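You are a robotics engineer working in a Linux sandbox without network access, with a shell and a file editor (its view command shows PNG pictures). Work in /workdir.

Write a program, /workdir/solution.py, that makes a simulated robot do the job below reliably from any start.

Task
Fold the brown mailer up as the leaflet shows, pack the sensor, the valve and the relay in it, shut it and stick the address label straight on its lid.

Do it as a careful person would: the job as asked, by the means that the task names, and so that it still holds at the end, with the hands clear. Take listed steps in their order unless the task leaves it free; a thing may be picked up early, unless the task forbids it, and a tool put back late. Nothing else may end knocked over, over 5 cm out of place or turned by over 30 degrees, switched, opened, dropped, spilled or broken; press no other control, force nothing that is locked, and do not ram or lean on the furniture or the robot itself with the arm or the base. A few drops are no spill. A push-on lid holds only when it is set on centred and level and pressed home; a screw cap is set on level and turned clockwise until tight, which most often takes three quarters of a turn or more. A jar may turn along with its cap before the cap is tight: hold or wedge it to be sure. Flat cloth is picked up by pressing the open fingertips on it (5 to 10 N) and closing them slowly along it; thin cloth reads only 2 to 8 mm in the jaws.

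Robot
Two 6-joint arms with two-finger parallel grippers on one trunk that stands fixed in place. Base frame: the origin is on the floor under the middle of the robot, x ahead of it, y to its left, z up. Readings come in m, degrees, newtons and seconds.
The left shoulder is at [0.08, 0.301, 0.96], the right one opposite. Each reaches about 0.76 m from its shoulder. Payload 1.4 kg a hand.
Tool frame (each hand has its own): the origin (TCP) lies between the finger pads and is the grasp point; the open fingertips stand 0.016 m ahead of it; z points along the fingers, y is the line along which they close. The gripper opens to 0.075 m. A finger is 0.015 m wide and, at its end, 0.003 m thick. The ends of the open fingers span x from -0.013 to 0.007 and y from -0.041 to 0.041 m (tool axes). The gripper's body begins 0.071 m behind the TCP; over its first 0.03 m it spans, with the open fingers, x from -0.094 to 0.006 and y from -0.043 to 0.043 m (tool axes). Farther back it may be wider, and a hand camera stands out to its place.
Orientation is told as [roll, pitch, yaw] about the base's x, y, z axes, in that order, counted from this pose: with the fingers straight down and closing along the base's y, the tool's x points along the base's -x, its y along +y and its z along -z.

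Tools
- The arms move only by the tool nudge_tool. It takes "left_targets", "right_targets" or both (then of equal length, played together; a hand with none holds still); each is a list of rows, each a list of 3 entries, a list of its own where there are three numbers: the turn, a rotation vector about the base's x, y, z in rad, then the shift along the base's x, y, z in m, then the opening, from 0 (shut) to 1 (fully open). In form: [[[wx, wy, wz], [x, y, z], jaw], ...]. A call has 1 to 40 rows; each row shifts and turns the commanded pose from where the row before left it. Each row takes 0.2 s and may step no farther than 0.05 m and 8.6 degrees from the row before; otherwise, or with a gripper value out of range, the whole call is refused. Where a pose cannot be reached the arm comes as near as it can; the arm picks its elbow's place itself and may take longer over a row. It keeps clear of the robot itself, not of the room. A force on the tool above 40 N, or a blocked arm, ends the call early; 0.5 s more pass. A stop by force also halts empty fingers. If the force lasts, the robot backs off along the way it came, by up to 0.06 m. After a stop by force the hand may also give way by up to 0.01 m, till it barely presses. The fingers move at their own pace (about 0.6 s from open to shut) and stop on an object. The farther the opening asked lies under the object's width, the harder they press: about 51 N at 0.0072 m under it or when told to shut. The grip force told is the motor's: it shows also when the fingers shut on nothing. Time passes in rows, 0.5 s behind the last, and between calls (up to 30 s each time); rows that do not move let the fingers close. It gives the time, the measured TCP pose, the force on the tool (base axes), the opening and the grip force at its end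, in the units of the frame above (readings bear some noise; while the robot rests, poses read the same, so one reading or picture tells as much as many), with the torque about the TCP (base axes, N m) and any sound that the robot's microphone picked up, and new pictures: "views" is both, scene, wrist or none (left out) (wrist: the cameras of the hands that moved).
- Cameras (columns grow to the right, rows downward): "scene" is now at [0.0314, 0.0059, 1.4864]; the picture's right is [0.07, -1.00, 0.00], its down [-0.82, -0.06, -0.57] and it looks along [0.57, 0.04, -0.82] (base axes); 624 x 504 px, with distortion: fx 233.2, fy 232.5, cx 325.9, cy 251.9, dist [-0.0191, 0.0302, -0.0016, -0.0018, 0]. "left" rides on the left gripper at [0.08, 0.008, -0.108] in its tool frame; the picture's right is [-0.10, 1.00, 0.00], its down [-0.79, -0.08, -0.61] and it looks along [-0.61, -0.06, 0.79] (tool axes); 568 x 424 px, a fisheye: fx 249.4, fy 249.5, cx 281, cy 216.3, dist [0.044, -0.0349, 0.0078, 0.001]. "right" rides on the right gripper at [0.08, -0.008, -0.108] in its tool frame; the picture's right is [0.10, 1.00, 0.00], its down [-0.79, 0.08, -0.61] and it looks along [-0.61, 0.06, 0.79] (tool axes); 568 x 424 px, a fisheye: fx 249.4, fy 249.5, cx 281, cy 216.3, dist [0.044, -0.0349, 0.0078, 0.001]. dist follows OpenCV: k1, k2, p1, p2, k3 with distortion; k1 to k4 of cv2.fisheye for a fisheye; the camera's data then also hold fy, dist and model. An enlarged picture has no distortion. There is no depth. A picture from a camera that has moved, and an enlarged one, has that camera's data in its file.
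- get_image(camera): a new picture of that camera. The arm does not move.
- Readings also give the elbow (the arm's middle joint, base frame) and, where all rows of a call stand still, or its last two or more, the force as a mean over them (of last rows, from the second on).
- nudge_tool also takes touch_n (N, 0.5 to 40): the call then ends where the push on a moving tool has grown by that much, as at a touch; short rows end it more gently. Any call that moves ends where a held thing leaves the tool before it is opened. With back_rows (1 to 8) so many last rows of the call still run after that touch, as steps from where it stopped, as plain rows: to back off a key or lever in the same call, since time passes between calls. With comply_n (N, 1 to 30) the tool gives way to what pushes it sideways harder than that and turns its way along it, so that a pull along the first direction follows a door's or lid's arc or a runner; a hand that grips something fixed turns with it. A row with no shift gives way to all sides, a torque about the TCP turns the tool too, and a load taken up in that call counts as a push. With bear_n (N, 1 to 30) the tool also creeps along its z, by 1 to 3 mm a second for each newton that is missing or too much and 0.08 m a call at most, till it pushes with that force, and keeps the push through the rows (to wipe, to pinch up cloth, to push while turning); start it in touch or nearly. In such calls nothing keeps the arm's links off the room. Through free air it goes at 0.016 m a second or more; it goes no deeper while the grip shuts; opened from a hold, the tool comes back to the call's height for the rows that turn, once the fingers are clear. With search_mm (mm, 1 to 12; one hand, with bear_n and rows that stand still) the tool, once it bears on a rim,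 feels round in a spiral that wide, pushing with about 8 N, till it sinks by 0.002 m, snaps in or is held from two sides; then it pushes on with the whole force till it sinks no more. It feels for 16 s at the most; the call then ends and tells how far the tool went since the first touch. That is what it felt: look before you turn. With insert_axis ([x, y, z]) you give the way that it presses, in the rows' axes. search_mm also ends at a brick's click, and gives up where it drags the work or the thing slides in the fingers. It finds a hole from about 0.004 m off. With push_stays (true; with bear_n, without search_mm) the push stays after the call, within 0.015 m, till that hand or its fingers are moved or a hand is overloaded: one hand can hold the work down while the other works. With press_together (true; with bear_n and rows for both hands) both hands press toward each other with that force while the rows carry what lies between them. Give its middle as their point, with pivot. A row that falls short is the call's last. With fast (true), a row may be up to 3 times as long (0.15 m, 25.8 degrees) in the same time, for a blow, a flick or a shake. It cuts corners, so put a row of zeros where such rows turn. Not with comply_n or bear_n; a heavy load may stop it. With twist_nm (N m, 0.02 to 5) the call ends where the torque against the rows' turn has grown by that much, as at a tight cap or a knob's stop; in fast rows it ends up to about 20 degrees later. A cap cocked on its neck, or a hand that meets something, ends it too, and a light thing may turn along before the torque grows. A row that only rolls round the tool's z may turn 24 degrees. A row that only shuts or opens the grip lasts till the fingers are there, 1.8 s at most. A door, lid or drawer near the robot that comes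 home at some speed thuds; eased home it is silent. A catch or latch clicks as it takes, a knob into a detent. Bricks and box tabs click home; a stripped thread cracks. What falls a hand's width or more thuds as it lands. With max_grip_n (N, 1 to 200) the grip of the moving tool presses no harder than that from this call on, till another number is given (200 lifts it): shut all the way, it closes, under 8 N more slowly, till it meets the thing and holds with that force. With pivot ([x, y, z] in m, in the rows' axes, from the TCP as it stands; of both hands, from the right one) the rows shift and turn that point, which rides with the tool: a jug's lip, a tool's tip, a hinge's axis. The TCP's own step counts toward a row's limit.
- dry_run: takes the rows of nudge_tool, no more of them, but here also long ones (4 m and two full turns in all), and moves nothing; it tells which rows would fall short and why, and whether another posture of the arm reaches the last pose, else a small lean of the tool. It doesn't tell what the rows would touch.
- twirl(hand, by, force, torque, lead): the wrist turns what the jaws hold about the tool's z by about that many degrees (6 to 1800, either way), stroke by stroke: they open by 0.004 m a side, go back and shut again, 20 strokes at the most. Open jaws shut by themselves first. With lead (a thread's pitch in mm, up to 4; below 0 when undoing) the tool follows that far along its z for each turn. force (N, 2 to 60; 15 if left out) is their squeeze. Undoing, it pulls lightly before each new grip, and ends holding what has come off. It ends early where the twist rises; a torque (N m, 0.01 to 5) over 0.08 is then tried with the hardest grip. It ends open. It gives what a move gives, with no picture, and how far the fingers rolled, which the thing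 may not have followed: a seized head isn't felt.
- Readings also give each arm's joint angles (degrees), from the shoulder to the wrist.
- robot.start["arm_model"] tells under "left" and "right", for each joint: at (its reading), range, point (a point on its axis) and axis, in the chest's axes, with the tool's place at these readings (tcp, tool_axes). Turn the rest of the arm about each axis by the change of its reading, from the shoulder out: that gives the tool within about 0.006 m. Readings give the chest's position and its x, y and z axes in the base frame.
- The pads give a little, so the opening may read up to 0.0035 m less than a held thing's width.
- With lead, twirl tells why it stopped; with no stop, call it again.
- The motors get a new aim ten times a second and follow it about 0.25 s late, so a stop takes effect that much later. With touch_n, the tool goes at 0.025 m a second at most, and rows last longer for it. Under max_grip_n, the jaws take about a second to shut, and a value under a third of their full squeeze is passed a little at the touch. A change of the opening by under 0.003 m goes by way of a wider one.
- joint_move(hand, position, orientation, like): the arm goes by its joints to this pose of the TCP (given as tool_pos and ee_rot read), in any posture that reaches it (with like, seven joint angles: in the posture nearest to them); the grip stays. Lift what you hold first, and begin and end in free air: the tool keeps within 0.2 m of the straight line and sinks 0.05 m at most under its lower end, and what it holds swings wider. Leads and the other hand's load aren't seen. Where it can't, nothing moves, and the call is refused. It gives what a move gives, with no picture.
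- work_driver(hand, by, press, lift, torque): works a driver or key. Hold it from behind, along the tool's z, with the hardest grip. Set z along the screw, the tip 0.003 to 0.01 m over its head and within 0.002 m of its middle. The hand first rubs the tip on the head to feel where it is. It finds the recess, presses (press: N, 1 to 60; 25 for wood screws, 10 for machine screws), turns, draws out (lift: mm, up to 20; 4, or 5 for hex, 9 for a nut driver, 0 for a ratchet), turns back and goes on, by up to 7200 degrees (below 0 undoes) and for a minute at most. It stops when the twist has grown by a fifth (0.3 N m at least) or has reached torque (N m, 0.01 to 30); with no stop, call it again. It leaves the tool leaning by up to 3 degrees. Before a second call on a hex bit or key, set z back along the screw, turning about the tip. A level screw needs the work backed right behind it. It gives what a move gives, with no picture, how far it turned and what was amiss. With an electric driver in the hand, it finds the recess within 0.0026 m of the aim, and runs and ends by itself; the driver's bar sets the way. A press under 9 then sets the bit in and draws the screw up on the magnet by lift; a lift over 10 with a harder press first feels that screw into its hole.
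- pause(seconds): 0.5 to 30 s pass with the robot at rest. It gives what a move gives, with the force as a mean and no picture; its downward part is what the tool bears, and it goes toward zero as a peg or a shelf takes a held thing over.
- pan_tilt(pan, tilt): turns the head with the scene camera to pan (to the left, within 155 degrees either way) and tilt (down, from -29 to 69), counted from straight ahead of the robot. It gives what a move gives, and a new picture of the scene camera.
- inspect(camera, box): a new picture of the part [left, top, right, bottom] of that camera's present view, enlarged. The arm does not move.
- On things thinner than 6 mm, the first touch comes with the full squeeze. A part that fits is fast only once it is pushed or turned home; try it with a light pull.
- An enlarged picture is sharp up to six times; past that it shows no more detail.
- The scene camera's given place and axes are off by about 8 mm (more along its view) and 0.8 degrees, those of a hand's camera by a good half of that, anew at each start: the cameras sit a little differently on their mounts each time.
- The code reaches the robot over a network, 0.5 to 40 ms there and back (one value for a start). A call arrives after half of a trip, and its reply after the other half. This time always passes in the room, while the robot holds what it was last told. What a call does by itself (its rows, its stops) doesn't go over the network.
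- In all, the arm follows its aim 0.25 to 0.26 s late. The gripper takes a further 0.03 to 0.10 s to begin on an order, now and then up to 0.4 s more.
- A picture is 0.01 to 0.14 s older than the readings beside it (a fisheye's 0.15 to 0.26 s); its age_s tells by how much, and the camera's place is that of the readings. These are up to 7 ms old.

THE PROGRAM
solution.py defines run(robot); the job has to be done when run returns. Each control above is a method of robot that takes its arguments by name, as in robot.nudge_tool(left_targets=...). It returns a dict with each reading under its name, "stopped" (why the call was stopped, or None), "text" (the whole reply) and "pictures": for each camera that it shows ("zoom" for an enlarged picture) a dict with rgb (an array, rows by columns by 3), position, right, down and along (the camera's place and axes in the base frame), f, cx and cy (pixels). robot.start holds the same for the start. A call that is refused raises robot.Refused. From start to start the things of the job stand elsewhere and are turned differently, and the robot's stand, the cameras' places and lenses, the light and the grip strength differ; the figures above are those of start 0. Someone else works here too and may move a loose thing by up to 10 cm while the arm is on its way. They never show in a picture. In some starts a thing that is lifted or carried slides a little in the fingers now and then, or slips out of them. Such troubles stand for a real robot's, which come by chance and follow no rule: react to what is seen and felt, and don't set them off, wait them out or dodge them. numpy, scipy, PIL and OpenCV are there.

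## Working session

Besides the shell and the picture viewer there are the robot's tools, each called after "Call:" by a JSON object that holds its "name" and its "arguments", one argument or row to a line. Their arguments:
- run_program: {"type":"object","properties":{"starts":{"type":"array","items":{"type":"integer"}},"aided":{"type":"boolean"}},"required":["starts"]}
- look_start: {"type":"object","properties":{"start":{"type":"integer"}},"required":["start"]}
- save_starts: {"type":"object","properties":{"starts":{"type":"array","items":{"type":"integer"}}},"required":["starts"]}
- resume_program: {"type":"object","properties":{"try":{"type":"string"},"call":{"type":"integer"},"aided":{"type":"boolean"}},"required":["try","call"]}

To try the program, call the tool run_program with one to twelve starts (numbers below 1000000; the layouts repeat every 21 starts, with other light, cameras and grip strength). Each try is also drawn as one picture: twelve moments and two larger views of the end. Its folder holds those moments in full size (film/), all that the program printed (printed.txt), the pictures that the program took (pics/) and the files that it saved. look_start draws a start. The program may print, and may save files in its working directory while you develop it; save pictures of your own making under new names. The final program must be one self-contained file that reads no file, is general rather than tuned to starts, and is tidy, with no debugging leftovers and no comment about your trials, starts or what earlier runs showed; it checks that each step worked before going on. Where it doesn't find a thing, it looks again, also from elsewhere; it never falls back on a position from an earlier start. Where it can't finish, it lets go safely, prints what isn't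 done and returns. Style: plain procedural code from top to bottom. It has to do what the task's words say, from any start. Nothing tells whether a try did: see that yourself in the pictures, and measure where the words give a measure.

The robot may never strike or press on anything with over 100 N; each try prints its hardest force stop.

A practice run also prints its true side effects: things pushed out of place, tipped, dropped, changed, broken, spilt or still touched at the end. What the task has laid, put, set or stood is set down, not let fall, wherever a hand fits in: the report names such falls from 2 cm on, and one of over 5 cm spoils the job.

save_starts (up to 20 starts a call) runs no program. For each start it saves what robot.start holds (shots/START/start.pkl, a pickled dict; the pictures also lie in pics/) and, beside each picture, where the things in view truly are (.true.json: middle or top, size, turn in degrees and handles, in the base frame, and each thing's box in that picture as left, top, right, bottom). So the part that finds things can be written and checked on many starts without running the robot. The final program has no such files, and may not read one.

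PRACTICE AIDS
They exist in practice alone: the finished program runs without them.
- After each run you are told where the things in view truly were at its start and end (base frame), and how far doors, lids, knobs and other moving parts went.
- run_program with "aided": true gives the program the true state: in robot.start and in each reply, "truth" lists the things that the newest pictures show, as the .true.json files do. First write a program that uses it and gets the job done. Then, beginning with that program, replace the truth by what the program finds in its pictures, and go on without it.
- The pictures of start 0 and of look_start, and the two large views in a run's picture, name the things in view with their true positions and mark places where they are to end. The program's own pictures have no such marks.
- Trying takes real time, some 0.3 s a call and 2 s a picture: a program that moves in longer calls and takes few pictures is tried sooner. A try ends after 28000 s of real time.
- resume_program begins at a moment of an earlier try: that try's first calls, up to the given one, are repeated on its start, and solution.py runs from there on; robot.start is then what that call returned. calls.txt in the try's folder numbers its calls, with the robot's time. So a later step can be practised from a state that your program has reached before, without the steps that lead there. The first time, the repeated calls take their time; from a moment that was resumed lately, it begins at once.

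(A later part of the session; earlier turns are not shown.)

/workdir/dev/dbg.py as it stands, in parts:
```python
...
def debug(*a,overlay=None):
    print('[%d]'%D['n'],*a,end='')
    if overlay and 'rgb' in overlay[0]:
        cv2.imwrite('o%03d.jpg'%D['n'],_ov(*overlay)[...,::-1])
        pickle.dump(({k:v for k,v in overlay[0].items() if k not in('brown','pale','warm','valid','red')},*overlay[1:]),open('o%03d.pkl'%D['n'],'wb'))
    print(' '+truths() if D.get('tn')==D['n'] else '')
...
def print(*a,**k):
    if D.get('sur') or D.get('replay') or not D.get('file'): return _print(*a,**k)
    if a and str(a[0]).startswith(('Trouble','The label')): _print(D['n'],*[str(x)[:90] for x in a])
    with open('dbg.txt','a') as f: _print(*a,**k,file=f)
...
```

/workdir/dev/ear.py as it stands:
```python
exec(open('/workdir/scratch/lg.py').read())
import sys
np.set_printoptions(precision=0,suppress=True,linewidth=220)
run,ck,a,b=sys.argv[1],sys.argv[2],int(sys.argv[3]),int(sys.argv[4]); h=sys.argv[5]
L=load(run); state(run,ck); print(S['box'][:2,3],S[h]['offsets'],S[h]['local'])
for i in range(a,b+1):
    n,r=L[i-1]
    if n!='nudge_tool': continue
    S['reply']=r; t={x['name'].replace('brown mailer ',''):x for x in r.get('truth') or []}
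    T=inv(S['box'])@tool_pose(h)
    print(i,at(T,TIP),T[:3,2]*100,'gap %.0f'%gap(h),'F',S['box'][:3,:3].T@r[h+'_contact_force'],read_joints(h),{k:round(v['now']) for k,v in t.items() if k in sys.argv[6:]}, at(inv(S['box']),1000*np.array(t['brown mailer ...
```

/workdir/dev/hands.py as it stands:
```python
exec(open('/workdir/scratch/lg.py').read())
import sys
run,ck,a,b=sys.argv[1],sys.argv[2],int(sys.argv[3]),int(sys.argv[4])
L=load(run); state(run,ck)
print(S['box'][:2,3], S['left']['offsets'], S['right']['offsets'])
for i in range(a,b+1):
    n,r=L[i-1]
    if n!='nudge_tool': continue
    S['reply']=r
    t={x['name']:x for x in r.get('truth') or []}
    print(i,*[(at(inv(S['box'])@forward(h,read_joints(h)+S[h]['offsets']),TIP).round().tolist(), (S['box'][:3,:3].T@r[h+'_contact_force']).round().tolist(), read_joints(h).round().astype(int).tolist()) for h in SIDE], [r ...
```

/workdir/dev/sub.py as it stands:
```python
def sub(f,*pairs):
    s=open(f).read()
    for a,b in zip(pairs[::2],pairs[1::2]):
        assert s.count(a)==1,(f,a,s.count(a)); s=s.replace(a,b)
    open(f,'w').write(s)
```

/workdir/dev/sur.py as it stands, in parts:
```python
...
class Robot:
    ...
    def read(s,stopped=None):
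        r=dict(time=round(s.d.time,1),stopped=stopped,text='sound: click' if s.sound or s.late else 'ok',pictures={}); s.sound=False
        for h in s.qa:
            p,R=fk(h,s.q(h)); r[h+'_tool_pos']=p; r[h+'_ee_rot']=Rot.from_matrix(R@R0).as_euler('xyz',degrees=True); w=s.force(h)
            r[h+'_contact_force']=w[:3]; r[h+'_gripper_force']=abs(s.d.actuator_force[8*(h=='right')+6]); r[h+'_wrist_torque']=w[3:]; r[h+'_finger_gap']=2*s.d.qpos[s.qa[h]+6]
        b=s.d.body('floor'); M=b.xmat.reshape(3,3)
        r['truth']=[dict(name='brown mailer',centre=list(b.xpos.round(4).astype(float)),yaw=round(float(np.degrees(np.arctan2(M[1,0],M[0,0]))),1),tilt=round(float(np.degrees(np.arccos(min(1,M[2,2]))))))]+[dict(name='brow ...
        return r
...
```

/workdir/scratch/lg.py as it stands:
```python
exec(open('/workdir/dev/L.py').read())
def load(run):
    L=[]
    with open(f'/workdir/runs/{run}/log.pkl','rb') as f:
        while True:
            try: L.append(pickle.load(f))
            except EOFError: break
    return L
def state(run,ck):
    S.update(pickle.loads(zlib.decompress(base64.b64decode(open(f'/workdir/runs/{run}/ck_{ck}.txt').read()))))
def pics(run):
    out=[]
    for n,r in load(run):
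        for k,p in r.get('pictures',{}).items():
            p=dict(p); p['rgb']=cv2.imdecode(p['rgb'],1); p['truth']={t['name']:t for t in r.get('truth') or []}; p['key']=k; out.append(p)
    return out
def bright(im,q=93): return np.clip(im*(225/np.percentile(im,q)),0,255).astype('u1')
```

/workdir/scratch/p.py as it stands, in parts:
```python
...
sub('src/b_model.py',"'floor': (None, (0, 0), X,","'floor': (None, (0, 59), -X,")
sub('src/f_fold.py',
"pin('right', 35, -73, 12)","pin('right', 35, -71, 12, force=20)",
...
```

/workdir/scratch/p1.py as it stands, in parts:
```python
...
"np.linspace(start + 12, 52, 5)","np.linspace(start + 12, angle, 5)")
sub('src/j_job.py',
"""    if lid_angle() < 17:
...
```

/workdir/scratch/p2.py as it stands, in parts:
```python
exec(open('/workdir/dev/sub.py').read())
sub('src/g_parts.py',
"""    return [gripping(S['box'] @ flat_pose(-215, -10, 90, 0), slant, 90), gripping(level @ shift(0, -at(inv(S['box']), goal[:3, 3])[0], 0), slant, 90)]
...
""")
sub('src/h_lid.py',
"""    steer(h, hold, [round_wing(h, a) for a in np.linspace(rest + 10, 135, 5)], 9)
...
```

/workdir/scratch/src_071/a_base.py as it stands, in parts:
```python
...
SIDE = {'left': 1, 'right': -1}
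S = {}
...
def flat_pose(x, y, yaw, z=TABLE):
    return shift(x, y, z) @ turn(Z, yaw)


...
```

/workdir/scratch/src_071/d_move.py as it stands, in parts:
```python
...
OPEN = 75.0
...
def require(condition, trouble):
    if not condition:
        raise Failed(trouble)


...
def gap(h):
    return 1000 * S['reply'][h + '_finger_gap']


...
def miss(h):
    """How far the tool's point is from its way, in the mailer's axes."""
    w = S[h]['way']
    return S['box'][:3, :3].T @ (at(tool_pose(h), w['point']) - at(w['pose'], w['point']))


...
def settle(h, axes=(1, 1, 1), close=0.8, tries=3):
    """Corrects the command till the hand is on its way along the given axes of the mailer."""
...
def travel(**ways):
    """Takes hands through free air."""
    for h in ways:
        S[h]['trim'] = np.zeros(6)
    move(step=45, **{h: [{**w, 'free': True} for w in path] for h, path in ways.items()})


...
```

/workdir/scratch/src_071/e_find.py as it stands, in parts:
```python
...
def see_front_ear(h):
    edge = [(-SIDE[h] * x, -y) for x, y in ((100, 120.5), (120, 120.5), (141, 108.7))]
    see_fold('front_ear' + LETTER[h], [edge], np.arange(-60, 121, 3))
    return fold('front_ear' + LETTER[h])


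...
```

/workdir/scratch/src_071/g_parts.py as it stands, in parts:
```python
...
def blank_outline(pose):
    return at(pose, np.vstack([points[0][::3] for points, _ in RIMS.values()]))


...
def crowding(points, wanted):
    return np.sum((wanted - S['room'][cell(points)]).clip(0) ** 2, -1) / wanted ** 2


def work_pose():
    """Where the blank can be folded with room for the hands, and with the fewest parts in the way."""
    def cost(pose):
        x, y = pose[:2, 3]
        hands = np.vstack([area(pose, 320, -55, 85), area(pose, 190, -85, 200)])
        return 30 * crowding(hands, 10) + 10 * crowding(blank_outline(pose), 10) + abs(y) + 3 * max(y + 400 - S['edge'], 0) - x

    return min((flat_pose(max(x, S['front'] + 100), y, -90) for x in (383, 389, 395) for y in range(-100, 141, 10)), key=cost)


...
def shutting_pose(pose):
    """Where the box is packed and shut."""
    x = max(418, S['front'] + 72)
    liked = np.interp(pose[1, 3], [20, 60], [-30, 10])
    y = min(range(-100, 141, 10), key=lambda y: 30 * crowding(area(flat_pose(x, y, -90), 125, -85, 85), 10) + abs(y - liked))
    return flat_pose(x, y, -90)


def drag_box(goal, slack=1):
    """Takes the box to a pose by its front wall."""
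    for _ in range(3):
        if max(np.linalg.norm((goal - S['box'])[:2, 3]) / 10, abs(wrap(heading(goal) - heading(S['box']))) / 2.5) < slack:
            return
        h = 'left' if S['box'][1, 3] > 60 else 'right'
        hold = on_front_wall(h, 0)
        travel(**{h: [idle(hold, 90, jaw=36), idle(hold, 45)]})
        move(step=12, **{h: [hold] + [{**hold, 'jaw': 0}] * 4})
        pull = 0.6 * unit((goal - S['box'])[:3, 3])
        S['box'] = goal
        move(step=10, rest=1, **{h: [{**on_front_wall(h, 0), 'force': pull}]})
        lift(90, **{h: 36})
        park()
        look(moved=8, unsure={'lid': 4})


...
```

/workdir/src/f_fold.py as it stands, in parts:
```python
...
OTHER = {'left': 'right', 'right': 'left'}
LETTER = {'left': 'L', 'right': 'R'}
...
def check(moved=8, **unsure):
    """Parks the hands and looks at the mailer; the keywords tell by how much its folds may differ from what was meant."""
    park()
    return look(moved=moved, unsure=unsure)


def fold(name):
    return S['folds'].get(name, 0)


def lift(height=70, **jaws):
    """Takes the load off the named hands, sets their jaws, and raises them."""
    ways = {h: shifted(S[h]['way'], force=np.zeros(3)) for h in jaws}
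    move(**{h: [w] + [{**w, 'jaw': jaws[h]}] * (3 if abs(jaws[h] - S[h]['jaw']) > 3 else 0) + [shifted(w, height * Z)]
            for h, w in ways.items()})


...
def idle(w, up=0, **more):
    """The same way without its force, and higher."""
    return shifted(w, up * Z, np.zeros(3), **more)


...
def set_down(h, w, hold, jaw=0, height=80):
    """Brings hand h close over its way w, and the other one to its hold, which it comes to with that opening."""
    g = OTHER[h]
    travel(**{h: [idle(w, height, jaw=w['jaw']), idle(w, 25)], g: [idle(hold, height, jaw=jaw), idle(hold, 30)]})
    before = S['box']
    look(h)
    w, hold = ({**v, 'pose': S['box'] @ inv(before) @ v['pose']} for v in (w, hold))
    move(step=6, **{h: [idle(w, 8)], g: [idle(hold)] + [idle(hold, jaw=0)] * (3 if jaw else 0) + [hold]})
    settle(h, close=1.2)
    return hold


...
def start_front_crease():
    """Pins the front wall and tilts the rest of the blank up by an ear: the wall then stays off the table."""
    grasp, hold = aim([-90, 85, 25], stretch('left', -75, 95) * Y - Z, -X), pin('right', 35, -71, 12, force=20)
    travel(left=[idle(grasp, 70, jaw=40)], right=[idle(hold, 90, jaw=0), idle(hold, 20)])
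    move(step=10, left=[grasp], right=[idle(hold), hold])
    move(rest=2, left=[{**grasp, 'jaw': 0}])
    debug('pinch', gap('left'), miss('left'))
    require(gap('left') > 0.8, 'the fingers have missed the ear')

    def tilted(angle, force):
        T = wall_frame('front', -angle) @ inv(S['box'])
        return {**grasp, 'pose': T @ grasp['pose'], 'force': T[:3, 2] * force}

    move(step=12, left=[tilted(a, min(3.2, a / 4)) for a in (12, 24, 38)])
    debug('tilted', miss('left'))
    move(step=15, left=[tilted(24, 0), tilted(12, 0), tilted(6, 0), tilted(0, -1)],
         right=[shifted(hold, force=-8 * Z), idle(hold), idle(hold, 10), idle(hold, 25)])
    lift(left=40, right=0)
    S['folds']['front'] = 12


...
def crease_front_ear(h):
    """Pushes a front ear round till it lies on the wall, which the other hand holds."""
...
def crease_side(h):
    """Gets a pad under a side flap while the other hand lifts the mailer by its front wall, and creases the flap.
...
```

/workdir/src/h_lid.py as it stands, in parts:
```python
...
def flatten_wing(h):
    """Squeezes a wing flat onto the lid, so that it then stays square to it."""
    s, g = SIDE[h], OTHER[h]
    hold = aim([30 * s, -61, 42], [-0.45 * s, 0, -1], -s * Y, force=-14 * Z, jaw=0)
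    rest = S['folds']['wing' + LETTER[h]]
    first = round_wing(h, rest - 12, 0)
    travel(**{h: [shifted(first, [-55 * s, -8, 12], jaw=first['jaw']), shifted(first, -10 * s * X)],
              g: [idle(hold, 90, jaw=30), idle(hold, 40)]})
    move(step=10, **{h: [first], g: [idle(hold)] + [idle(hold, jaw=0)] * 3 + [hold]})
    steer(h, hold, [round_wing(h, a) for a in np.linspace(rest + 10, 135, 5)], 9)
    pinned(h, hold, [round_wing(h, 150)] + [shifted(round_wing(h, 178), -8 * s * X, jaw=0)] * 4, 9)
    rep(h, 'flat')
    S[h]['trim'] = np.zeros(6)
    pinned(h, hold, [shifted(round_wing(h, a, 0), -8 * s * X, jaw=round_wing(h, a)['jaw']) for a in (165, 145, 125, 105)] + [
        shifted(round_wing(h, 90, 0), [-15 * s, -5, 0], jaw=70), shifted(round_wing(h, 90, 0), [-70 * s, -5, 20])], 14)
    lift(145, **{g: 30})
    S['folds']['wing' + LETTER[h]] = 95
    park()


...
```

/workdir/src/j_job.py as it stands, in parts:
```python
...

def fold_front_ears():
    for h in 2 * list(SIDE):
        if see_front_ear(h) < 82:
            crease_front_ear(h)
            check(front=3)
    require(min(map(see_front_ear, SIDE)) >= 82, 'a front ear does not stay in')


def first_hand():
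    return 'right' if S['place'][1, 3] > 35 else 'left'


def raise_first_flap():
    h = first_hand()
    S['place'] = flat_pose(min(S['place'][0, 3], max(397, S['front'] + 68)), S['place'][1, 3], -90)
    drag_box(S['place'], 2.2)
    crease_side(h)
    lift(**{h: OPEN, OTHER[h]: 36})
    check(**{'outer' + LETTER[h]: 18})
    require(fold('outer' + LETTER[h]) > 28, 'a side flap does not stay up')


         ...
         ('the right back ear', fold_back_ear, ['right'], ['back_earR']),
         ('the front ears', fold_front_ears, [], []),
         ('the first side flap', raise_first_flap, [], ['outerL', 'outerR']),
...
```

```bash
cd /workdir; f(){ awk "/$2/,/$3/" runs/074_start$1/dbg.txt | grep -v '^ *File\|^    \|^<run\|~~' | cut -c1-200; }; f 84 'done: the left back ear' 'done: the front wall'; python3 dev/hands.py 074_start84 03 77 90 | cut -c1-200;  f 84 'done: the front ears' 'done: the first side flap'; python3 dev/ear.py 074_start84 06 190 203 right 'right outer wall'
```

```text
   done: the left back ear
[69] pinch 2.2 [ 0.1 -1.4 -1.3] | Lbackear=91 box[ 8. -1.  1.] y-1 t0
  ! 70 ['stopped in row 9 (left hand): the held thing left the tool; the commanded pose is now the measured one']
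[71] tilted [ -2.2 -11.6  -5.6] | Lbackear=88 box[ 8. -1.  2.] y-1 t0
[75] look  [-15.5   2.7   2.7] {'front': 9} 0.84 | Lbackear=74 box[-7.  2.  1.] y2 t0
[78] look left [ 3.1 -1.2  0.3] [ 0.2  0.8 -3.1  0.3  0.7  0.5] 0.81 | Lbackear=74 box[ 8. -1.  1.] y-0 t0
[85] 178 [-14.8 -17.3 -10.2] | Lbackear=75 box[4. 0. 1.] y-1 t0
[86] 178b [-15.8 -13.1 -10.4] | Lbackear=75 box[4. 0. 1.] y-1 t0
[90] look  [-3.2  1.4 -0.3] {'front': 86, 'front_earL': -36, 'front_earR': -39} 0.73 | Lbackear=75 box[4. 0. 1.] y-1 t0
[90] edge front 0.01 86.25702209803151 | Lbackear=75 box[ 8. -1.  1.] y-0 t0
[91] look  [-0.1  0.2 -0. ] {'front': 86, 'front_earL': -36, 'front_earR': -39} 0.73 | Lbackear=75 box[ 8. -1.  1.] y-0 t0
[92] look  [0.1 0.3 0. ] {'front': -1, 'front_earL': 2, 'front_earR': 0} 0.94 | Lbackear=75 box[ 8. -1.  1.] y-0 t0
[92] Traceback (most recent call last):
 | Lbackear=75 box[ 7. -2.  1.] y-0 t0
Trouble: the finger has missed the front wall
[96] look  [0. 0. 0.] {'front': -1, 'front_earL': 2, 'front_earR': 0} 0.94 | Lbackear=75 box[ 7. -2.  1.] y-0 t0
[99] pinch 2.2 [-1.2 -5.4 -3.5] | Lbackear=91 box[ 7. -2.  1.] y-0 t0
[100] tilted [-0.1 -1.2 -0.4] | Lbackear=88 front=37 Louter=2 back=1 Router=4 box[  7. -14.  37.] y-0 t37
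[104] look  [1.5 2.6 0.1] {'front': 10} 0.93 | Lbackear=90 front=11 box[10.  1.  2.] y-0 t0
[107] look left [ 1.  -0.2  0.3] [ 0.8  6.1 -3.6  0.1  0.5  0.3] 0.9 | front=11 Lbackear=90 box[ 8. -1.  2.] y-1 t0
[112] 178 [-3.7 -5.3  0.5] | front=162 Lfrontear=-79 Rfrontear=-79 Lbackear=90 box[ 7. -0.  1.] y-2 t0
[113] 178b [-3.8 -5.1  0.5] | front=162 Lfrontear=-79 Rfrontear=-79 Lbackear=90 box[ 7. -0.  1.] y-2 t0
[117] look  [-1.   0.9 -0.6] {'front': 89, 'front_earL': -42, 'front_earR': -41} 0.95 | Lfrontear=-42 Lbackear=90 front=93 box[ 7. -0.  1.] y-2 t0
[117] edge front 0.26 91.5 | Lfrontear=-42 Lbackear=90 front=93 box[ 8. -1.  1.] y-1 t0
[117] edge front 0.26 91.5 | Lfrontear=-42 Lbackear=90 front=93 box[ 8. -1.  1.] y-1 t0
CHECKPOINT 04 call 117 t 245.2
   done: the front wall
[389.49  76.92] [-0.94  0.89 -1.46  3.    1.95 -0.85] [ 0.65 -0.66  1.41 -2.56 -1.09  1.31]
79 ([-47.0, -105.0, 16.0], [-0.0, -0.0, 2.0], [47, 11, 153, -13, 90, -42]) ([7.0, -19.0, 0.0], [2.0, -3.0, 19.0], [32, 56, 95, 4, 48, 36]) [0] 
80 ([-41.0, -99.0, 26.0], [1.0, -1.0, -0.0], [46, 9, 153, -13, 88, -42]) ([7.0, -19.0, 0.0], [3.0, -2.0, 20.0], [32, 56, 95, 4, 48, 36]) [0] 
81 ([-37.0, -97.0, 28.0], [2.0, -1.0, -2.0], [46, 9, 153, -13, 88, -42]) ([7.0, -19.0, 0.0], [3.0, -3.0, 19.0], [32, 56, 95, 4, 48, 36]) [0] 
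82 ([-37.0, -98.0, 28.0], [-0.0, -0.0, 0.0], [46, 9, 153, -13, 87, -42]) ([7.0, -19.0, 0.0], [2.0, -3.0, 19.0], [32, 56, 95, 4, 48, 36]) [0] 
83 ([-40.0, -81.0, 39.0], [0.0, 1.0, 1.0], [38, 6, 154, -15, 77, -49]) ([7.0, -19.0, 0.0], [0.0, -2.0, 17.0], [32, 56, 95, 3, 47, 36]) [0] 
84 ([-42.0, -81.0, 38.0], [-1.0, 1.0, 3.0], [38, 6, 154, -15, 78, -49]) ([11.0, 33.0, 0.0], [2.0, -3.0, 18.0], [28, 63, 79, 15, 47, 32]) [0] 
85 ([-60.0, -12.0, 9.0], [-5.0, -10.0, 26.0], [23, 22, 141, -14, 67, -59]) ([9.0, 29.0, -0.0], [0.0, 1.0, 16.0], [29, 63, 78, 16, 46, 32]) [0] 
86 ([-61.0, -8.0, 8.0], [-5.0, -11.0, 28.0], [22, 23, 139, -11, 65, -60]) ([9.0, 30.0, -0.0], [-1.0, 1.0, 15.0], [29, 63, 78, 16, 46, 32]) [0] 
87 ([-47.0, -71.0, 54.0], [0.0, 2.0, -1.0], [34, 3, 154, -13, 73, -52]) ([10.0, 32.0, -0.0], [0.0, -1.0, 17.0], [28, 63, 78, 16, 46, 32]) [0] 
88 ([-40.0, -62.0, 132.0], [-1.0, 0.0, -0.0], [34, -12, 146, 6, 74, -52]) ([10.0, 35.0, 73.0], [-1.0, 0.0, -1.0], [28, 54, 79, 23, 46, 32]) [0] 
89 ([-330.0, -109.0, 201.0], [2.0, -2.0, -1.0], [-21, 1, 110, 69, 89, -22]) ([472.0, -140.0, 202.0], [0.0, 2.0, 1.0], [-22, 1, 108, 72, 91, -22]) [0] 
   done: the front ears
[192] look  [ 1.1 -5.8  0.5] {'lid': 0} 0.91 | Lfrontear=91 Lbackear=90 front=90 box[ 9. -7.  2.] y-0 t0
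[195] look right [ 0.  -2.  -0.3] [ 0.5  0.   2.6  0.4 -0.6 -0.6] 0.96 | Lfrontear=91 front=90 Rfrontear=91 Lbackear=90 box[ 8. -1.  2.] y-1 t0
[201] down | Lfrontear=91 Rwalltop=1 front=91 Router=1 Rfrontear=91 Rbackear=95 Lbackear=90 box[18. -8.  2.] y-1 t0
[202] up [-9.1 -2.6  0.6] | Lfrontear=91 front=91 Rfrontear=91 Rbackear=95 Lbackear=90 Router=1 box[18. -8.  2.] y-1 t0
[206] look  [ 9.9 -7.6 -0.8] {'outerR': 1} 0.92 | Lfrontear=87 Lbackear=90 front=91 Rwalltop=1 box[18. -8.  2.] y-1 t0
[206] Traceback (most recent call last):
 | Lfrontear=87 Lbackear=90 front=91 Rwalltop=1 box[ 8. -1.  2.] y-0 t0
Trouble: a side flap does not stay up
[210] look  [ 0.3 -0.1  0.1] {'outerL': 1, 'outerR': 1} 0.93 | Lfrontear=87 Lbackear=90 front=91 Rwalltop=1 box[ 8. -1.  2.] y-0 t0
[213] look right [-0.4 -1.9 -0.4] [ 0.5 -0.1  2.7  0.5 -0.6 -0.5] 0.96 | Lfrontear=87 front=91 Rwalltop=1 Rfrontear=91 Lbackear=90 box[ 8. -0.  2.] y-1 t0
[219] down | Rinner=6 Lfrontear=87 Rwalltop=6 front=91 Router=12 Rfrontear=90 Rbackear=95 Lbackear=90 box[ 9. -8.  2.] y-0 t0
[220] up [-1.3 -1.  -1.5] | Rinner=12 Lfrontear=87 front=91 Rwalltop=14 Router=90 Rfrontear=90 Rbackear=95 Lbackear=90 box[ 9. -8.  2.] y-0 t0
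[224] look  [ 1.5 -7.7  0.6] {'outerR': 44} 0.92 | Lfrontear=87 Rinner=1 Lbackear=90 front=91 Rwalltop=1 box[ 9. -8.  2.] y-0 t0
CHECKPOINT 07 call 224 t 463.1
   done: the first side flap
[385.  91.] [ 1. -1.  1. -3. -1.  1.] [ 0.  0.  0.  0. -0. -0.]
190 [ 477. -172.  202.] [   1.    0. -100.] gap 75 F [1. 1. 0.] [-22.   0. 109.  73.  92. -23.] {'right outer wall': 0} [ 19. -11.   2.]
191 [ 477. -173.  202.] [   1.   -0. -100.] gap 75 F [1. 1. 0.] [-22.   0. 109.  73.  92. -23.] {} [ 19. -11.   2.]
193 [222. -59.  59.] [-68.  36. -64.] gap 75 F [0. 0. 1.] [  6.  20. 140.  -7.  48.   6.] {'right outer wall': 0} [ 19. -11.   2.]
196 [222. -58.  40.] [-68.  37. -63.] gap 75 F [1. 0. 1.] [  6.  25. 141. -14.  48.   6.] {'right outer wall': 0} [ 19. -19.   1.]
197 [219. -47.  50.] [-69.  38. -61.] gap 75 F [-0.  0. -1.] [  6.  24. 139. -13.  48.   6.] {'right outer wall': 0} [ 19. -19.   1.]
198 [219. -55.  47.] [-69.  37. -62.] gap 75 F [ 0.  0. -1.] [  6.  24. 140. -13.  48.   6.] {'right outer wall': 0} [ 19. -19.   2.]
199 [217. -55.  47.] [-70.  37. -62.] gap 75 F [-0. -2.  1.] [  7.  24. 140. -13.  48.   6.] {'right outer wall': 0} [ 19. -19.   2.]
200 [193. -54.  30.] [-67.  37. -65.] gap 75 F [ 4. -1.  2.] [ 13.  27. 141. -20.  53.  13.] {'right outer wall': 0} [  4. -26.  28.]
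201 [183. -53.  35.] [-69.  37. -62.] gap 75 F [ 1. -1.  1.] [ 14.  27. 141. -22.  52.  14.] {'right outer wall': 1} [ 28. -21.   2.]
202 [ 57. -29. 120.] [-43.  48. -77.] gap 45 F [ 2. -2. -1.] [ 42.  18. 117.   7.  87.  34.] {'right outer wall': 1} [ 28. -21.   2.]
203 [246. -50.  94.] [-66.  45. -60.] gap 75 F [-1. -0. -2.] [  2.  11. 141.  -4.  47.   2.] {'right outer wall': 1} [ 29. -21.   2.]
```

```bash
cd /workdir; python3 - <<'E'
exec(open('/workdir/dev/sub.py').read())
sub('src/f_fold.py',
'''    travel(**{h: [idle(w, height, jaw=w['jaw']), idle(w, 25)], g: [idle(hold, height, jaw=jaw), idle(hold, 30)]})
    before = S['box']
''','''    travel(**{h: [idle(w, height, jaw=w['jaw']), idle(w, 25)], g: [idle(hold, height, jaw=jaw), idle(hold, 45 if jaw else 30)]})
    if jaw:
        settle(g, close=3, tries=2)
    before = S['box']
''',
'''    debug('tilted', miss('left'))
''','''    debug('tilted', miss('left'))
    require(gap('left') > 0.8, 'the ear has slipped out of the fingers')
''')
sub('src/g_parts.py',
'''        return 30 * crowding(hands, 10) + 10 * crowding(blank_outline(pose), 10) + abs(y) + 3 * max(y + 400 - S['edge'], 0) - x
''','''        beyond = max(np.hypot(walls_pose(pose)[0, 3] + 40, 210 - abs(y)) - 478, 0)  # the nearer arm has to reach a back ear
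        return (30 * crowding(hands, 10) + 10 * crowding(blank_outline(pose), 10) + abs(y) + 3 * max(y + 400 - S['edge'], 0)
                + 5 * beyond - x)
''',
'''def work_pose():''','''def walls_pose(pose):
    """Where the side walls are rolled: as near as the trunk and the table's edge allow."""
    return flat_pose(max(380, S['front'] + 68), pose[1, 3], -90)


def work_pose():''',
'''        travel(**{h: [idle(hold, 90, jaw=36), idle(hold, 45)]})
''','''        travel(**{h: [idle(hold, 90, jaw=36), idle(hold, 45)]})
        settle(h, close=3, tries=2)
''')
sub('src/h_lid.py',
'''              g: [idle(hold, 90, jaw=30), idle(hold, 40)]})
''','''              g: [idle(hold, 90, jaw=30), idle(hold, 40)]})
    settle(g, close=3, tries=2)
''')
sub('src/j_job.py',
'''def fold_front_ears():
    for h in 2 * list(SIDE):
        if see_front_ear(h) < 82:
            crease_front_ear(h)
            check(front=3)
    require(min(map(see_front_ear, SIDE)) >= 82, 'a front ear does not stay in')
''','''def fold_front_ears(*sides):
    for h in 2 * sides:
        if see_front_ear(h) < 85:
            crease_front_ear(h)
            check(front=3)
    require(min(map(see_front_ear, sides)) >= 82, 'a front ear does not stay in')
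''',
"fold_front_ears, [], []","fold_front_ears, ['left', 'right'], []",
"S['place'][1, 3] > 35","S['place'][1, 3] > 0",
'''    S['place'] = flat_pose(min(S['place'][0, 3], max(397, S['front'] + 68)), S['place'][1, 3], -90)
    drag_box(S['place'], 2.2)
    crease_side(h)
    lift(**{h: OPEN, OTHER[h]: 36})
    check(**{'outer' + LETTER[h]: 18})
    require(fold('outer' + LETTER[h]) > 28, 'a side flap does not stay up')
''','''    S['place'] = walls_pose(S['place'])
    if fold('outer' + LETTER[h]) <= 28:
        drag_box(S['place'], 1.3)
        crease_side(h)
        lift(**{h: OPEN, OTHER[h]: 36})
        check(**{'outer' + LETTER[h]: 18})
    require(fold('outer' + LETTER[h]) > 28, 'a side flap does not stay up')
    fold_front_ears(OTHER[h])
''')
E
cat > dev/wp.py <<'E'
exec(open('/workdir/scratch/lg.py').read())
import sys,glob
np.set_printoptions(precision=0,suppress=True,linewidth=220)
rows=[]
for pre in sys.argv[1:]:
  for d in sorted(glob.glob('/workdir/runs/%s_start*'%pre)):
    run=d.split('/')[-1]
    try: state(run,'02')
    except Exception: continue
    old=S['place'][:2,3].copy(); new=work_pose()
    rows.append((int(run.split('start')[1])%21,run,S['front'],S['edge'],old,new[:2,3],shutting_pose(new)[:2,3]))
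for r in sorted(rows,key=lambda r:r[:2]): print(*r, '<<<' if abs(r[4]-r[5]).max()>1 else '')
E
cat dev/L.py; python3 dev/wp.py 066 069 070 074
```

```text
import glob,pickle,time,sys,json
for f in sorted(glob.glob('/workdir/src/[a-y]_*.py'))+['/workdir/dev/dbg.py']: exec(compile(open(f).read(),f,'exec'))
np.set_printoptions(precision=2,suppress=True,linewidth=200)
0 066_start0 253 584 [383.  80.] [383.  80.] [418.  10.] 
0 069_start42 253 587 [383.  80.] [383.  80.] [418.  10.] 
0 070_start63 250 584 [383. 110.] [383. 110.] [418.  10.] 
0 074_start84 253 584 [383.  80.] [383.  80.] [418.  10.] 
1 066_start1 256 518 [395.   0.] [395.   0.] [418. -30.] 
2 066_start2 259 569 [395. 130.] [395. 130.] [418.  10.] 
2 069_start23 229 569 [395. 130.] [395. 130.] [418.  10.] 
2 070_start44 262 572 [395. 130.] [395. 130.] [418.  10.] 
2 074_start86 256 572 [395. 130.] [395. 130.] [418.  10.] 
3 070_start45 253 422 [395.   0.] [395.   0.] [418. -30.] 
4 066_start4 250 425 [395.   0.] [395.   0.] [418. -30.] 
4 069_start46 259 428 [395.   0.] [395.   0.] [418. -30.] 
4 070_start67 256 428 [395.   0.] [395.   0.] [418. -30.] 
5 069_start5 202 374 [383. -30.] [383. -30.] [418. -30.] 
5 070_start26 202 374 [383. -30.] [383. -30.] [418. -30.] 
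5 074_start89 196 377 [383. -20.] [383. -20.] [418. -30.] 
6 069_start27 208 419 [395.   0.] [395.   0.] [418. -30.] 
6 070_start48 145 422 [395.   0.] [395.   0.] [418. -30.] 
7 066_start7 208 518 [383.  30.] [383.  30.] [418. -20.] 
8 069_start29 304 419 [395.   0.] [404.   0.] [418. -30.] <<<
9 066_start9 253 368 [395. -30.] [395. -30.] [418. -30.] 
10 069_start31 316 530 [406.   0.] [416.   0.] [418. -30.] <<<
10 070_start52 349 524 [449.  20.] [449.  70.] [421.  10.] <<<
10 074_start94 352 527 [452.  20.] [452.  80.] [424.  10.] <<<
11 066_start11 244 422 [395.   0.] [395.   0.] [418. -30.] 
11 069_start32 250 425 [395.   0.] [395.   0.] [418. -30.] 
12 069_start33 250 425 [395.   0.] [395.   0.] [418. -30.] 
12 070_start54 253 422 [395.   0.] [395.   0.] [418. -30.] 
13 066_start13 307 422 [395.   0.] [407.   0.] [418. -30.] <<<
13 069_start55 307 422 [397.   0.] [407.   0.] [418. -30.] <<<
13 070_start34 307 422 [407.   0.] [407.   0.] [418. -30.] 
14 069_start35 202 419 [383. -10.] [383. -10.] [418. -30.] 
14 070_start56 199 422 [383.   0.] [383.   0.] [418. -30.] 
15 066_start15 292 374 [395. -30.] [395. -30.] [418. -30.] 
16 070_start58 202 530 [383.  50.] [383.  50.] [418.   0.] 
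16 074_start100 202 524 [383.  40.] [383.  40.] [418. -10.] 
17 066_start17 289 371 [395. -30.] [395. -30.] [418. -30.] 
18 069_start39 166 482 [383.  30.] [383.  30.] [418. -20.] 
18 070_start60 205 482 [383.  30.] [383.  30.] [418. -20.] 
18 074_start102 208 485 [383.  30.] [383.  30.] [418. -20.] 
19 066_start19 292 371 [395. -30.] [395. -30.] [418. -30.] 
```

```bash
cd /workdir; ls; ls dev; wc -l src/*.py; cat dev/mk.sh; cat dev/e32.py; ls runs | tail -20
```

```text
__pycache__
dev
pics
runs
scratch
shots
solution.py
src
start0
L.py
body.py
bx.py
cal1.py
cal2.py
core0.py
core1.py
core2.py
cs.py
dbg.py
e1.py
e10.py
e11.py
e12.py
e13.py
e14.py
e15.py
e16.py
e17.py
e18.py
e19.py
e2.py
e20.py
e21.py
e22.py
e23.py
e24.py
e25.py
e26.py
e27.py
e28.py
e29.py
e3.py
e30.py
e32.py
e33.py
e34.py
e35.py
e4.py
e5.py
e6.py
e7.py
e8.py
e9.py
ear.py
ear2.py
est.py
final.py
fit1.py
fl2.sh
flt.sh
gd.py
go.py
go2.py
guard.py
hands.py
handview.py
head.txt
kin.py
km.py
lab.py
lay.py
lg.sh
lid.py
mk.sh
mont.py
o.py
pp.py
pr.py
r.py
rb.py
rb2.py
rb3.py
rect.py
replay.py
routes.py
slid.py
st.py
sub.py
sur.py
t1.py
t2.py
t29.py
t3.py
t31.py
t34.py
tk.sh
tk2.py
tops.py
v.py
wp.py
   115 src/a_base.py
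    97 src/b_model.py
   191 src/c_see.py
   228 src/d_move.py
   230 src/e_find.py
   365 src/f_fold.py
   507 src/g_parts.py
   244 src/h_lid.py
   202 src/i_label.py
   204 src/j_job.py
    11 src/z_run.py
  2394 total
#!/bin/bash
# mk.sh prog.py [run:checkpoint ...]
cd /workdir; cat src/[a-y]_*.py dev/dbg.py $1 > solution.py; shift
python3 - "$@" >> solution.py <<'P'
import sys,pickle,zlib,base64
out={}
for a in sys.argv[1:]:
    run,ck=a.split(':'); t=open(f'runs/{run}/ck_{ck}.txt').read(); n=int(open(f'runs/{run}/ck_{ck}.n').read())
    out[pickle.loads(zlib.decompress(base64.b64decode(t)))['reply']['time']]=(t,n); print(run,'call',n,file=sys.stderr)
print('STATE=',out or None)
P
python3 -m py_compile solution.py
def run(robot):
    D['file']=True
    if STATE: restore(robot)
    else: begin(robot); S['step']=0
    while S['step']<len(STEPS):
        what,*a=STEPS[S['step']]
        if not attempt(*a):
            _print('FAILED in',what,'call',D['n'])
            try: withdraw()
            except Exception: print(traceback.format_exc())
            return
        S['step']+=1; checkpoint('%02d'%S['step']); print('   done:',what)
        if S['step']==globals().get('UNTIL'): break
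071_start64
071_start65
071_start66
071_start69
071_start70
071_start72
071_start73
071_start77
071_start79
071_start81
071_start84
072_start79
072_start84
073_start79
074_start100
074_start102
074_start84
074_start86
074_start89
074_start94
```

```bash
cd /workdir; cat src/j_job.py src/z_run.py
```

```text
# ---------------------------------------------------------------- the job

def survey():
    travel(**{h: [aside(h)] for h in SIDE})
    calibrate(*find_mailer())
    S['view'] = picture('scene')
    look(moved=3, half=330)
    find_table()
    S['parts'] = {}
    find_parts(*PARTS)
    map_room(S['parts'].values())


def fold_back_ear(h):
    name = 'back_ear' + LETTER[h]
    for _ in range(4):
        if fold(name) < 75:
            crease_back_ear(h)
            check(**{name: 30})
    require(fold(name) >= 75, 'a back ear does not stay up')


def fold_front_wall():
    if fold('front') < 6:
        start_front_crease()
        check(front=4)
        require(fold('front') > 5, 'the front wall does not stay off the table')
    for _ in range(2):
        if fold('front') < 60 or see_front_wall() < 82:
            crease_front()
            check(front=8, front_earL=15, front_earR=15)
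            require(see_front_wall() > 30, 'the finger has missed the front wall')
    require(fold('front') > 72, 'the front wall does not stay up')


def fold_front_ears(*sides):
    for h in 2 * sides:
        if see_front_ear(h) < 85:
            crease_front_ear(h)
            check(front=3)
    require(min(map(see_front_ear, sides)) >= 82, 'a front ear does not stay in')


def first_hand():
    return 'right' if S['place'][1, 3] > 0 else 'left'


def raise_first_flap():
    h = first_hand()
    S['place'] = walls_pose(S['place'])
    if fold('outer' + LETTER[h]) <= 28:
        drag_box(S['place'], 1.3)
        crease_side(h)
        lift(**{h: OPEN, OTHER[h]: 36})
        check(**{'outer' + LETTER[h]: 18})
    require(fold('outer' + LETTER[h]) > 28, 'a side flap does not stay up')
    fold_front_ears(OTHER[h])


def fold_side(first):
    h = first_hand() if first else OTHER[first_hand()]
    if fold('top' + LETTER[h]) == 0:
        if first:
            hold = raise_back(OTHER[h])
        else:
            hold = crease_side(h)
            look(moved=5, unsure={'outer' + LETTER[h]: 18}, needed=False)
            require(fold('outer' + LETTER[h]) > 28, 'a side flap does not stay up')
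        S['clicks'] = 0
        roll_side(h, hold)
    check(10, back=4, lid=3)
    if S['clicks'] < 2 and not flap_shows(h):
        press_side(h)
        check(back=3, lid=3)
    require(not flap_shows(h), 'a side wall does not stay down')


def place_box():
    S['place'] = S['later']
    drag_box(S['place'])


def fold_wings():
    turn_wings()
    check(10, lid=4, wingL=15, wingR=15)
    require(min(fold('wingL'), fold('wingR')) > 35, 'a wing does not stay in')


def square_wings():
    for h in 2 * list(SIDE):
        if fold('wing' + LETTER[h]) < 83:
            flatten_wing(h)
            check(10, lid=4, wingL=12, wingR=12)
    require(min(fold('wingL'), fold('wingR')) >= 83, 'a wing does not stay square to the lid')


def fold_tuck():
    hold = hold_rim()
    turn_tuck(hold)
    tip_lid(hold)
    check(12, back=3, lid=6, tuck=6)
    require(fold('tuck') > 35, 'the tuck flap does not stay bent')


def shut_lid():
    if 38 < lid_angle() < 68:
        raise_lid(hold_rim())
        check(12, lid=10, tuck=10, wingL=12, wingR=12)
    for angle in (52, 58):
        if lid_angle() < 16:
            square_wings()
            tip_lid(hold_rim(), angle)
            check(12, back=3, lid=6, tuck=6)
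    require(lid_angle() > 12, 'the lid does not stay tipped')
    hold = hold_rim()
    if lid_angle() < 68:
        view_lid()
        tuck_in(hold)
    else:
        travel(left=[shifted(on_lid(lid_angle(), -10, 0, 66), [-20, 0, 60], jaw=66)])
    press_lid(hold)
    see_lid()
    require(lid_angle() > SHUT, 'the lid does not stay shut')


def stick_label():
    if not S['pinch'] and lid_angle() <= SHUT:
        shut_lid()
    if not S['pinch'] and label_on_lid() is None:
        take_label()
    if S['pinch']:
        lay_label()
    press_label()


# Each step: what it does, its function and arguments, and the folds that are unsure when it has failed.
STEPS = (('finding the things', survey, [], []),
         ('placing the blank', place_blank, [], []),
         ('the left back ear', fold_back_ear, ['left'], ['back_earL']),
         ('the front wall', fold_front_wall, [], ['front', 'front_earL', 'front_earR']),
         ('the right back ear', fold_back_ear, ['right'], ['back_earR']),
         ('the front ears', fold_front_ears, ['left', 'right'], []),
         ('the first side flap', raise_first_flap, [], ['outerL', 'outerR']),
         ('the first side wall', fold_side, [True], ['back']),
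         ('the second side wall', fold_side, [False], ['back']),
         ('placing the box', place_box, [], []),
         *[('packing the ' + name, pack, [name], []) for name in SLOTS],
         ('placing the packed box', place_box, [], []),
         ('the wings', fold_wings, [], ['lid', 'wingL', 'wingR']),
         ('squaring the wings', square_wings, [], ['wingL', 'wingR']),
         ('the tuck flap', fold_tuck, [], ['lid', 'tuck']),
         ('shutting the lid', shut_lid, [], []),
         ('the label', stick_label, [], []))


def withdraw():
    """Puts a carried part back, lets go of the card and parks the hands; the label stays between the fingers."""
    for h in SIDE:
        S[h].update(trim=np.zeros(6), local=np.zeros(6))
        S[h]['way'] = way(tool_pose(h))
    if S['carried'] and gap(S['carried'][0]) > 10:
        h, part, slant = S['carried']
        move(step=15, **{h: [shifted(S[h]['way'], max(0, 100 - where(h)[2]) * Z), gripping(part, slant, 90)]})
        lower(h, part, slant)
    ways = {}
    for h in SIDE:
        w = {**S[h]['way'], 'jaw': 0 if h == 'right' and S['pinch'] else min(gap(h) + 18, OPEN)}
        up = np.clip(220 - where(h)[2], 0, 120)
        ways[h] = [w] * 3 + [backed(w, up / 4), shifted(backed(w, up / 4), [-up / 3 * SIDE[h], 0, up])]
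    move(step=15, **ways)
    travel(**{h: [parked(h) | {'jaw': None}] for h in SIDE})


def look_anew(unsure):
    """Finds the mailer and its unsure folds again, and brings it back to its place."""
    if fold('lid') > 15 and not unsure:
        choose(dict(lid=10, tuck=10), *[dict(lid=lid + 90 - fold('back'), tuck=tuck) for lid, tuck in ((18, 55), (52, 55), (90, 85))])
        see_lid()
    elif 'back' in unsure and fold('topL') + fold('topR') == 0:
        park()
        choose(dict(floor=8, back=15), dict(floor=0), dict(floor=22, back=22))
    elif S['place'] is not None:
        check(15, **dict.fromkeys(unsure, 35))
        if apart(S['box'], S['place']) > 45 and fold('front') > 70:
            drag_box(S['place'])
        elif apart(S['box'], S['place']) > 45 and S['folds']:
            slide_to(station(S['place']), 1)


def attempt(step, arguments, unsure):
    """Does a step, four times at the most; tells whether it worked."""
    for again in (False, True, True, True):
        try:
            if again:
                withdraw()
                look_anew(unsure)
            step(*arguments)
            return True
        except Exception as trouble:
            debug(traceback.format_exc())
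            print('Trouble:', trouble)
    return False


def run(robot):
    begin(robot)
    for number, (_, *step) in enumerate(STEPS):
        if not attempt(*step):
            print('Not done:', ', '.join(what for what, *_ in STEPS[number:]))
            try:
                withdraw()
            except Exception as trouble:
                print('The hands are not clear:', trouble)
            return
    print('The mailer is folded, packed, shut and labelled.')
```

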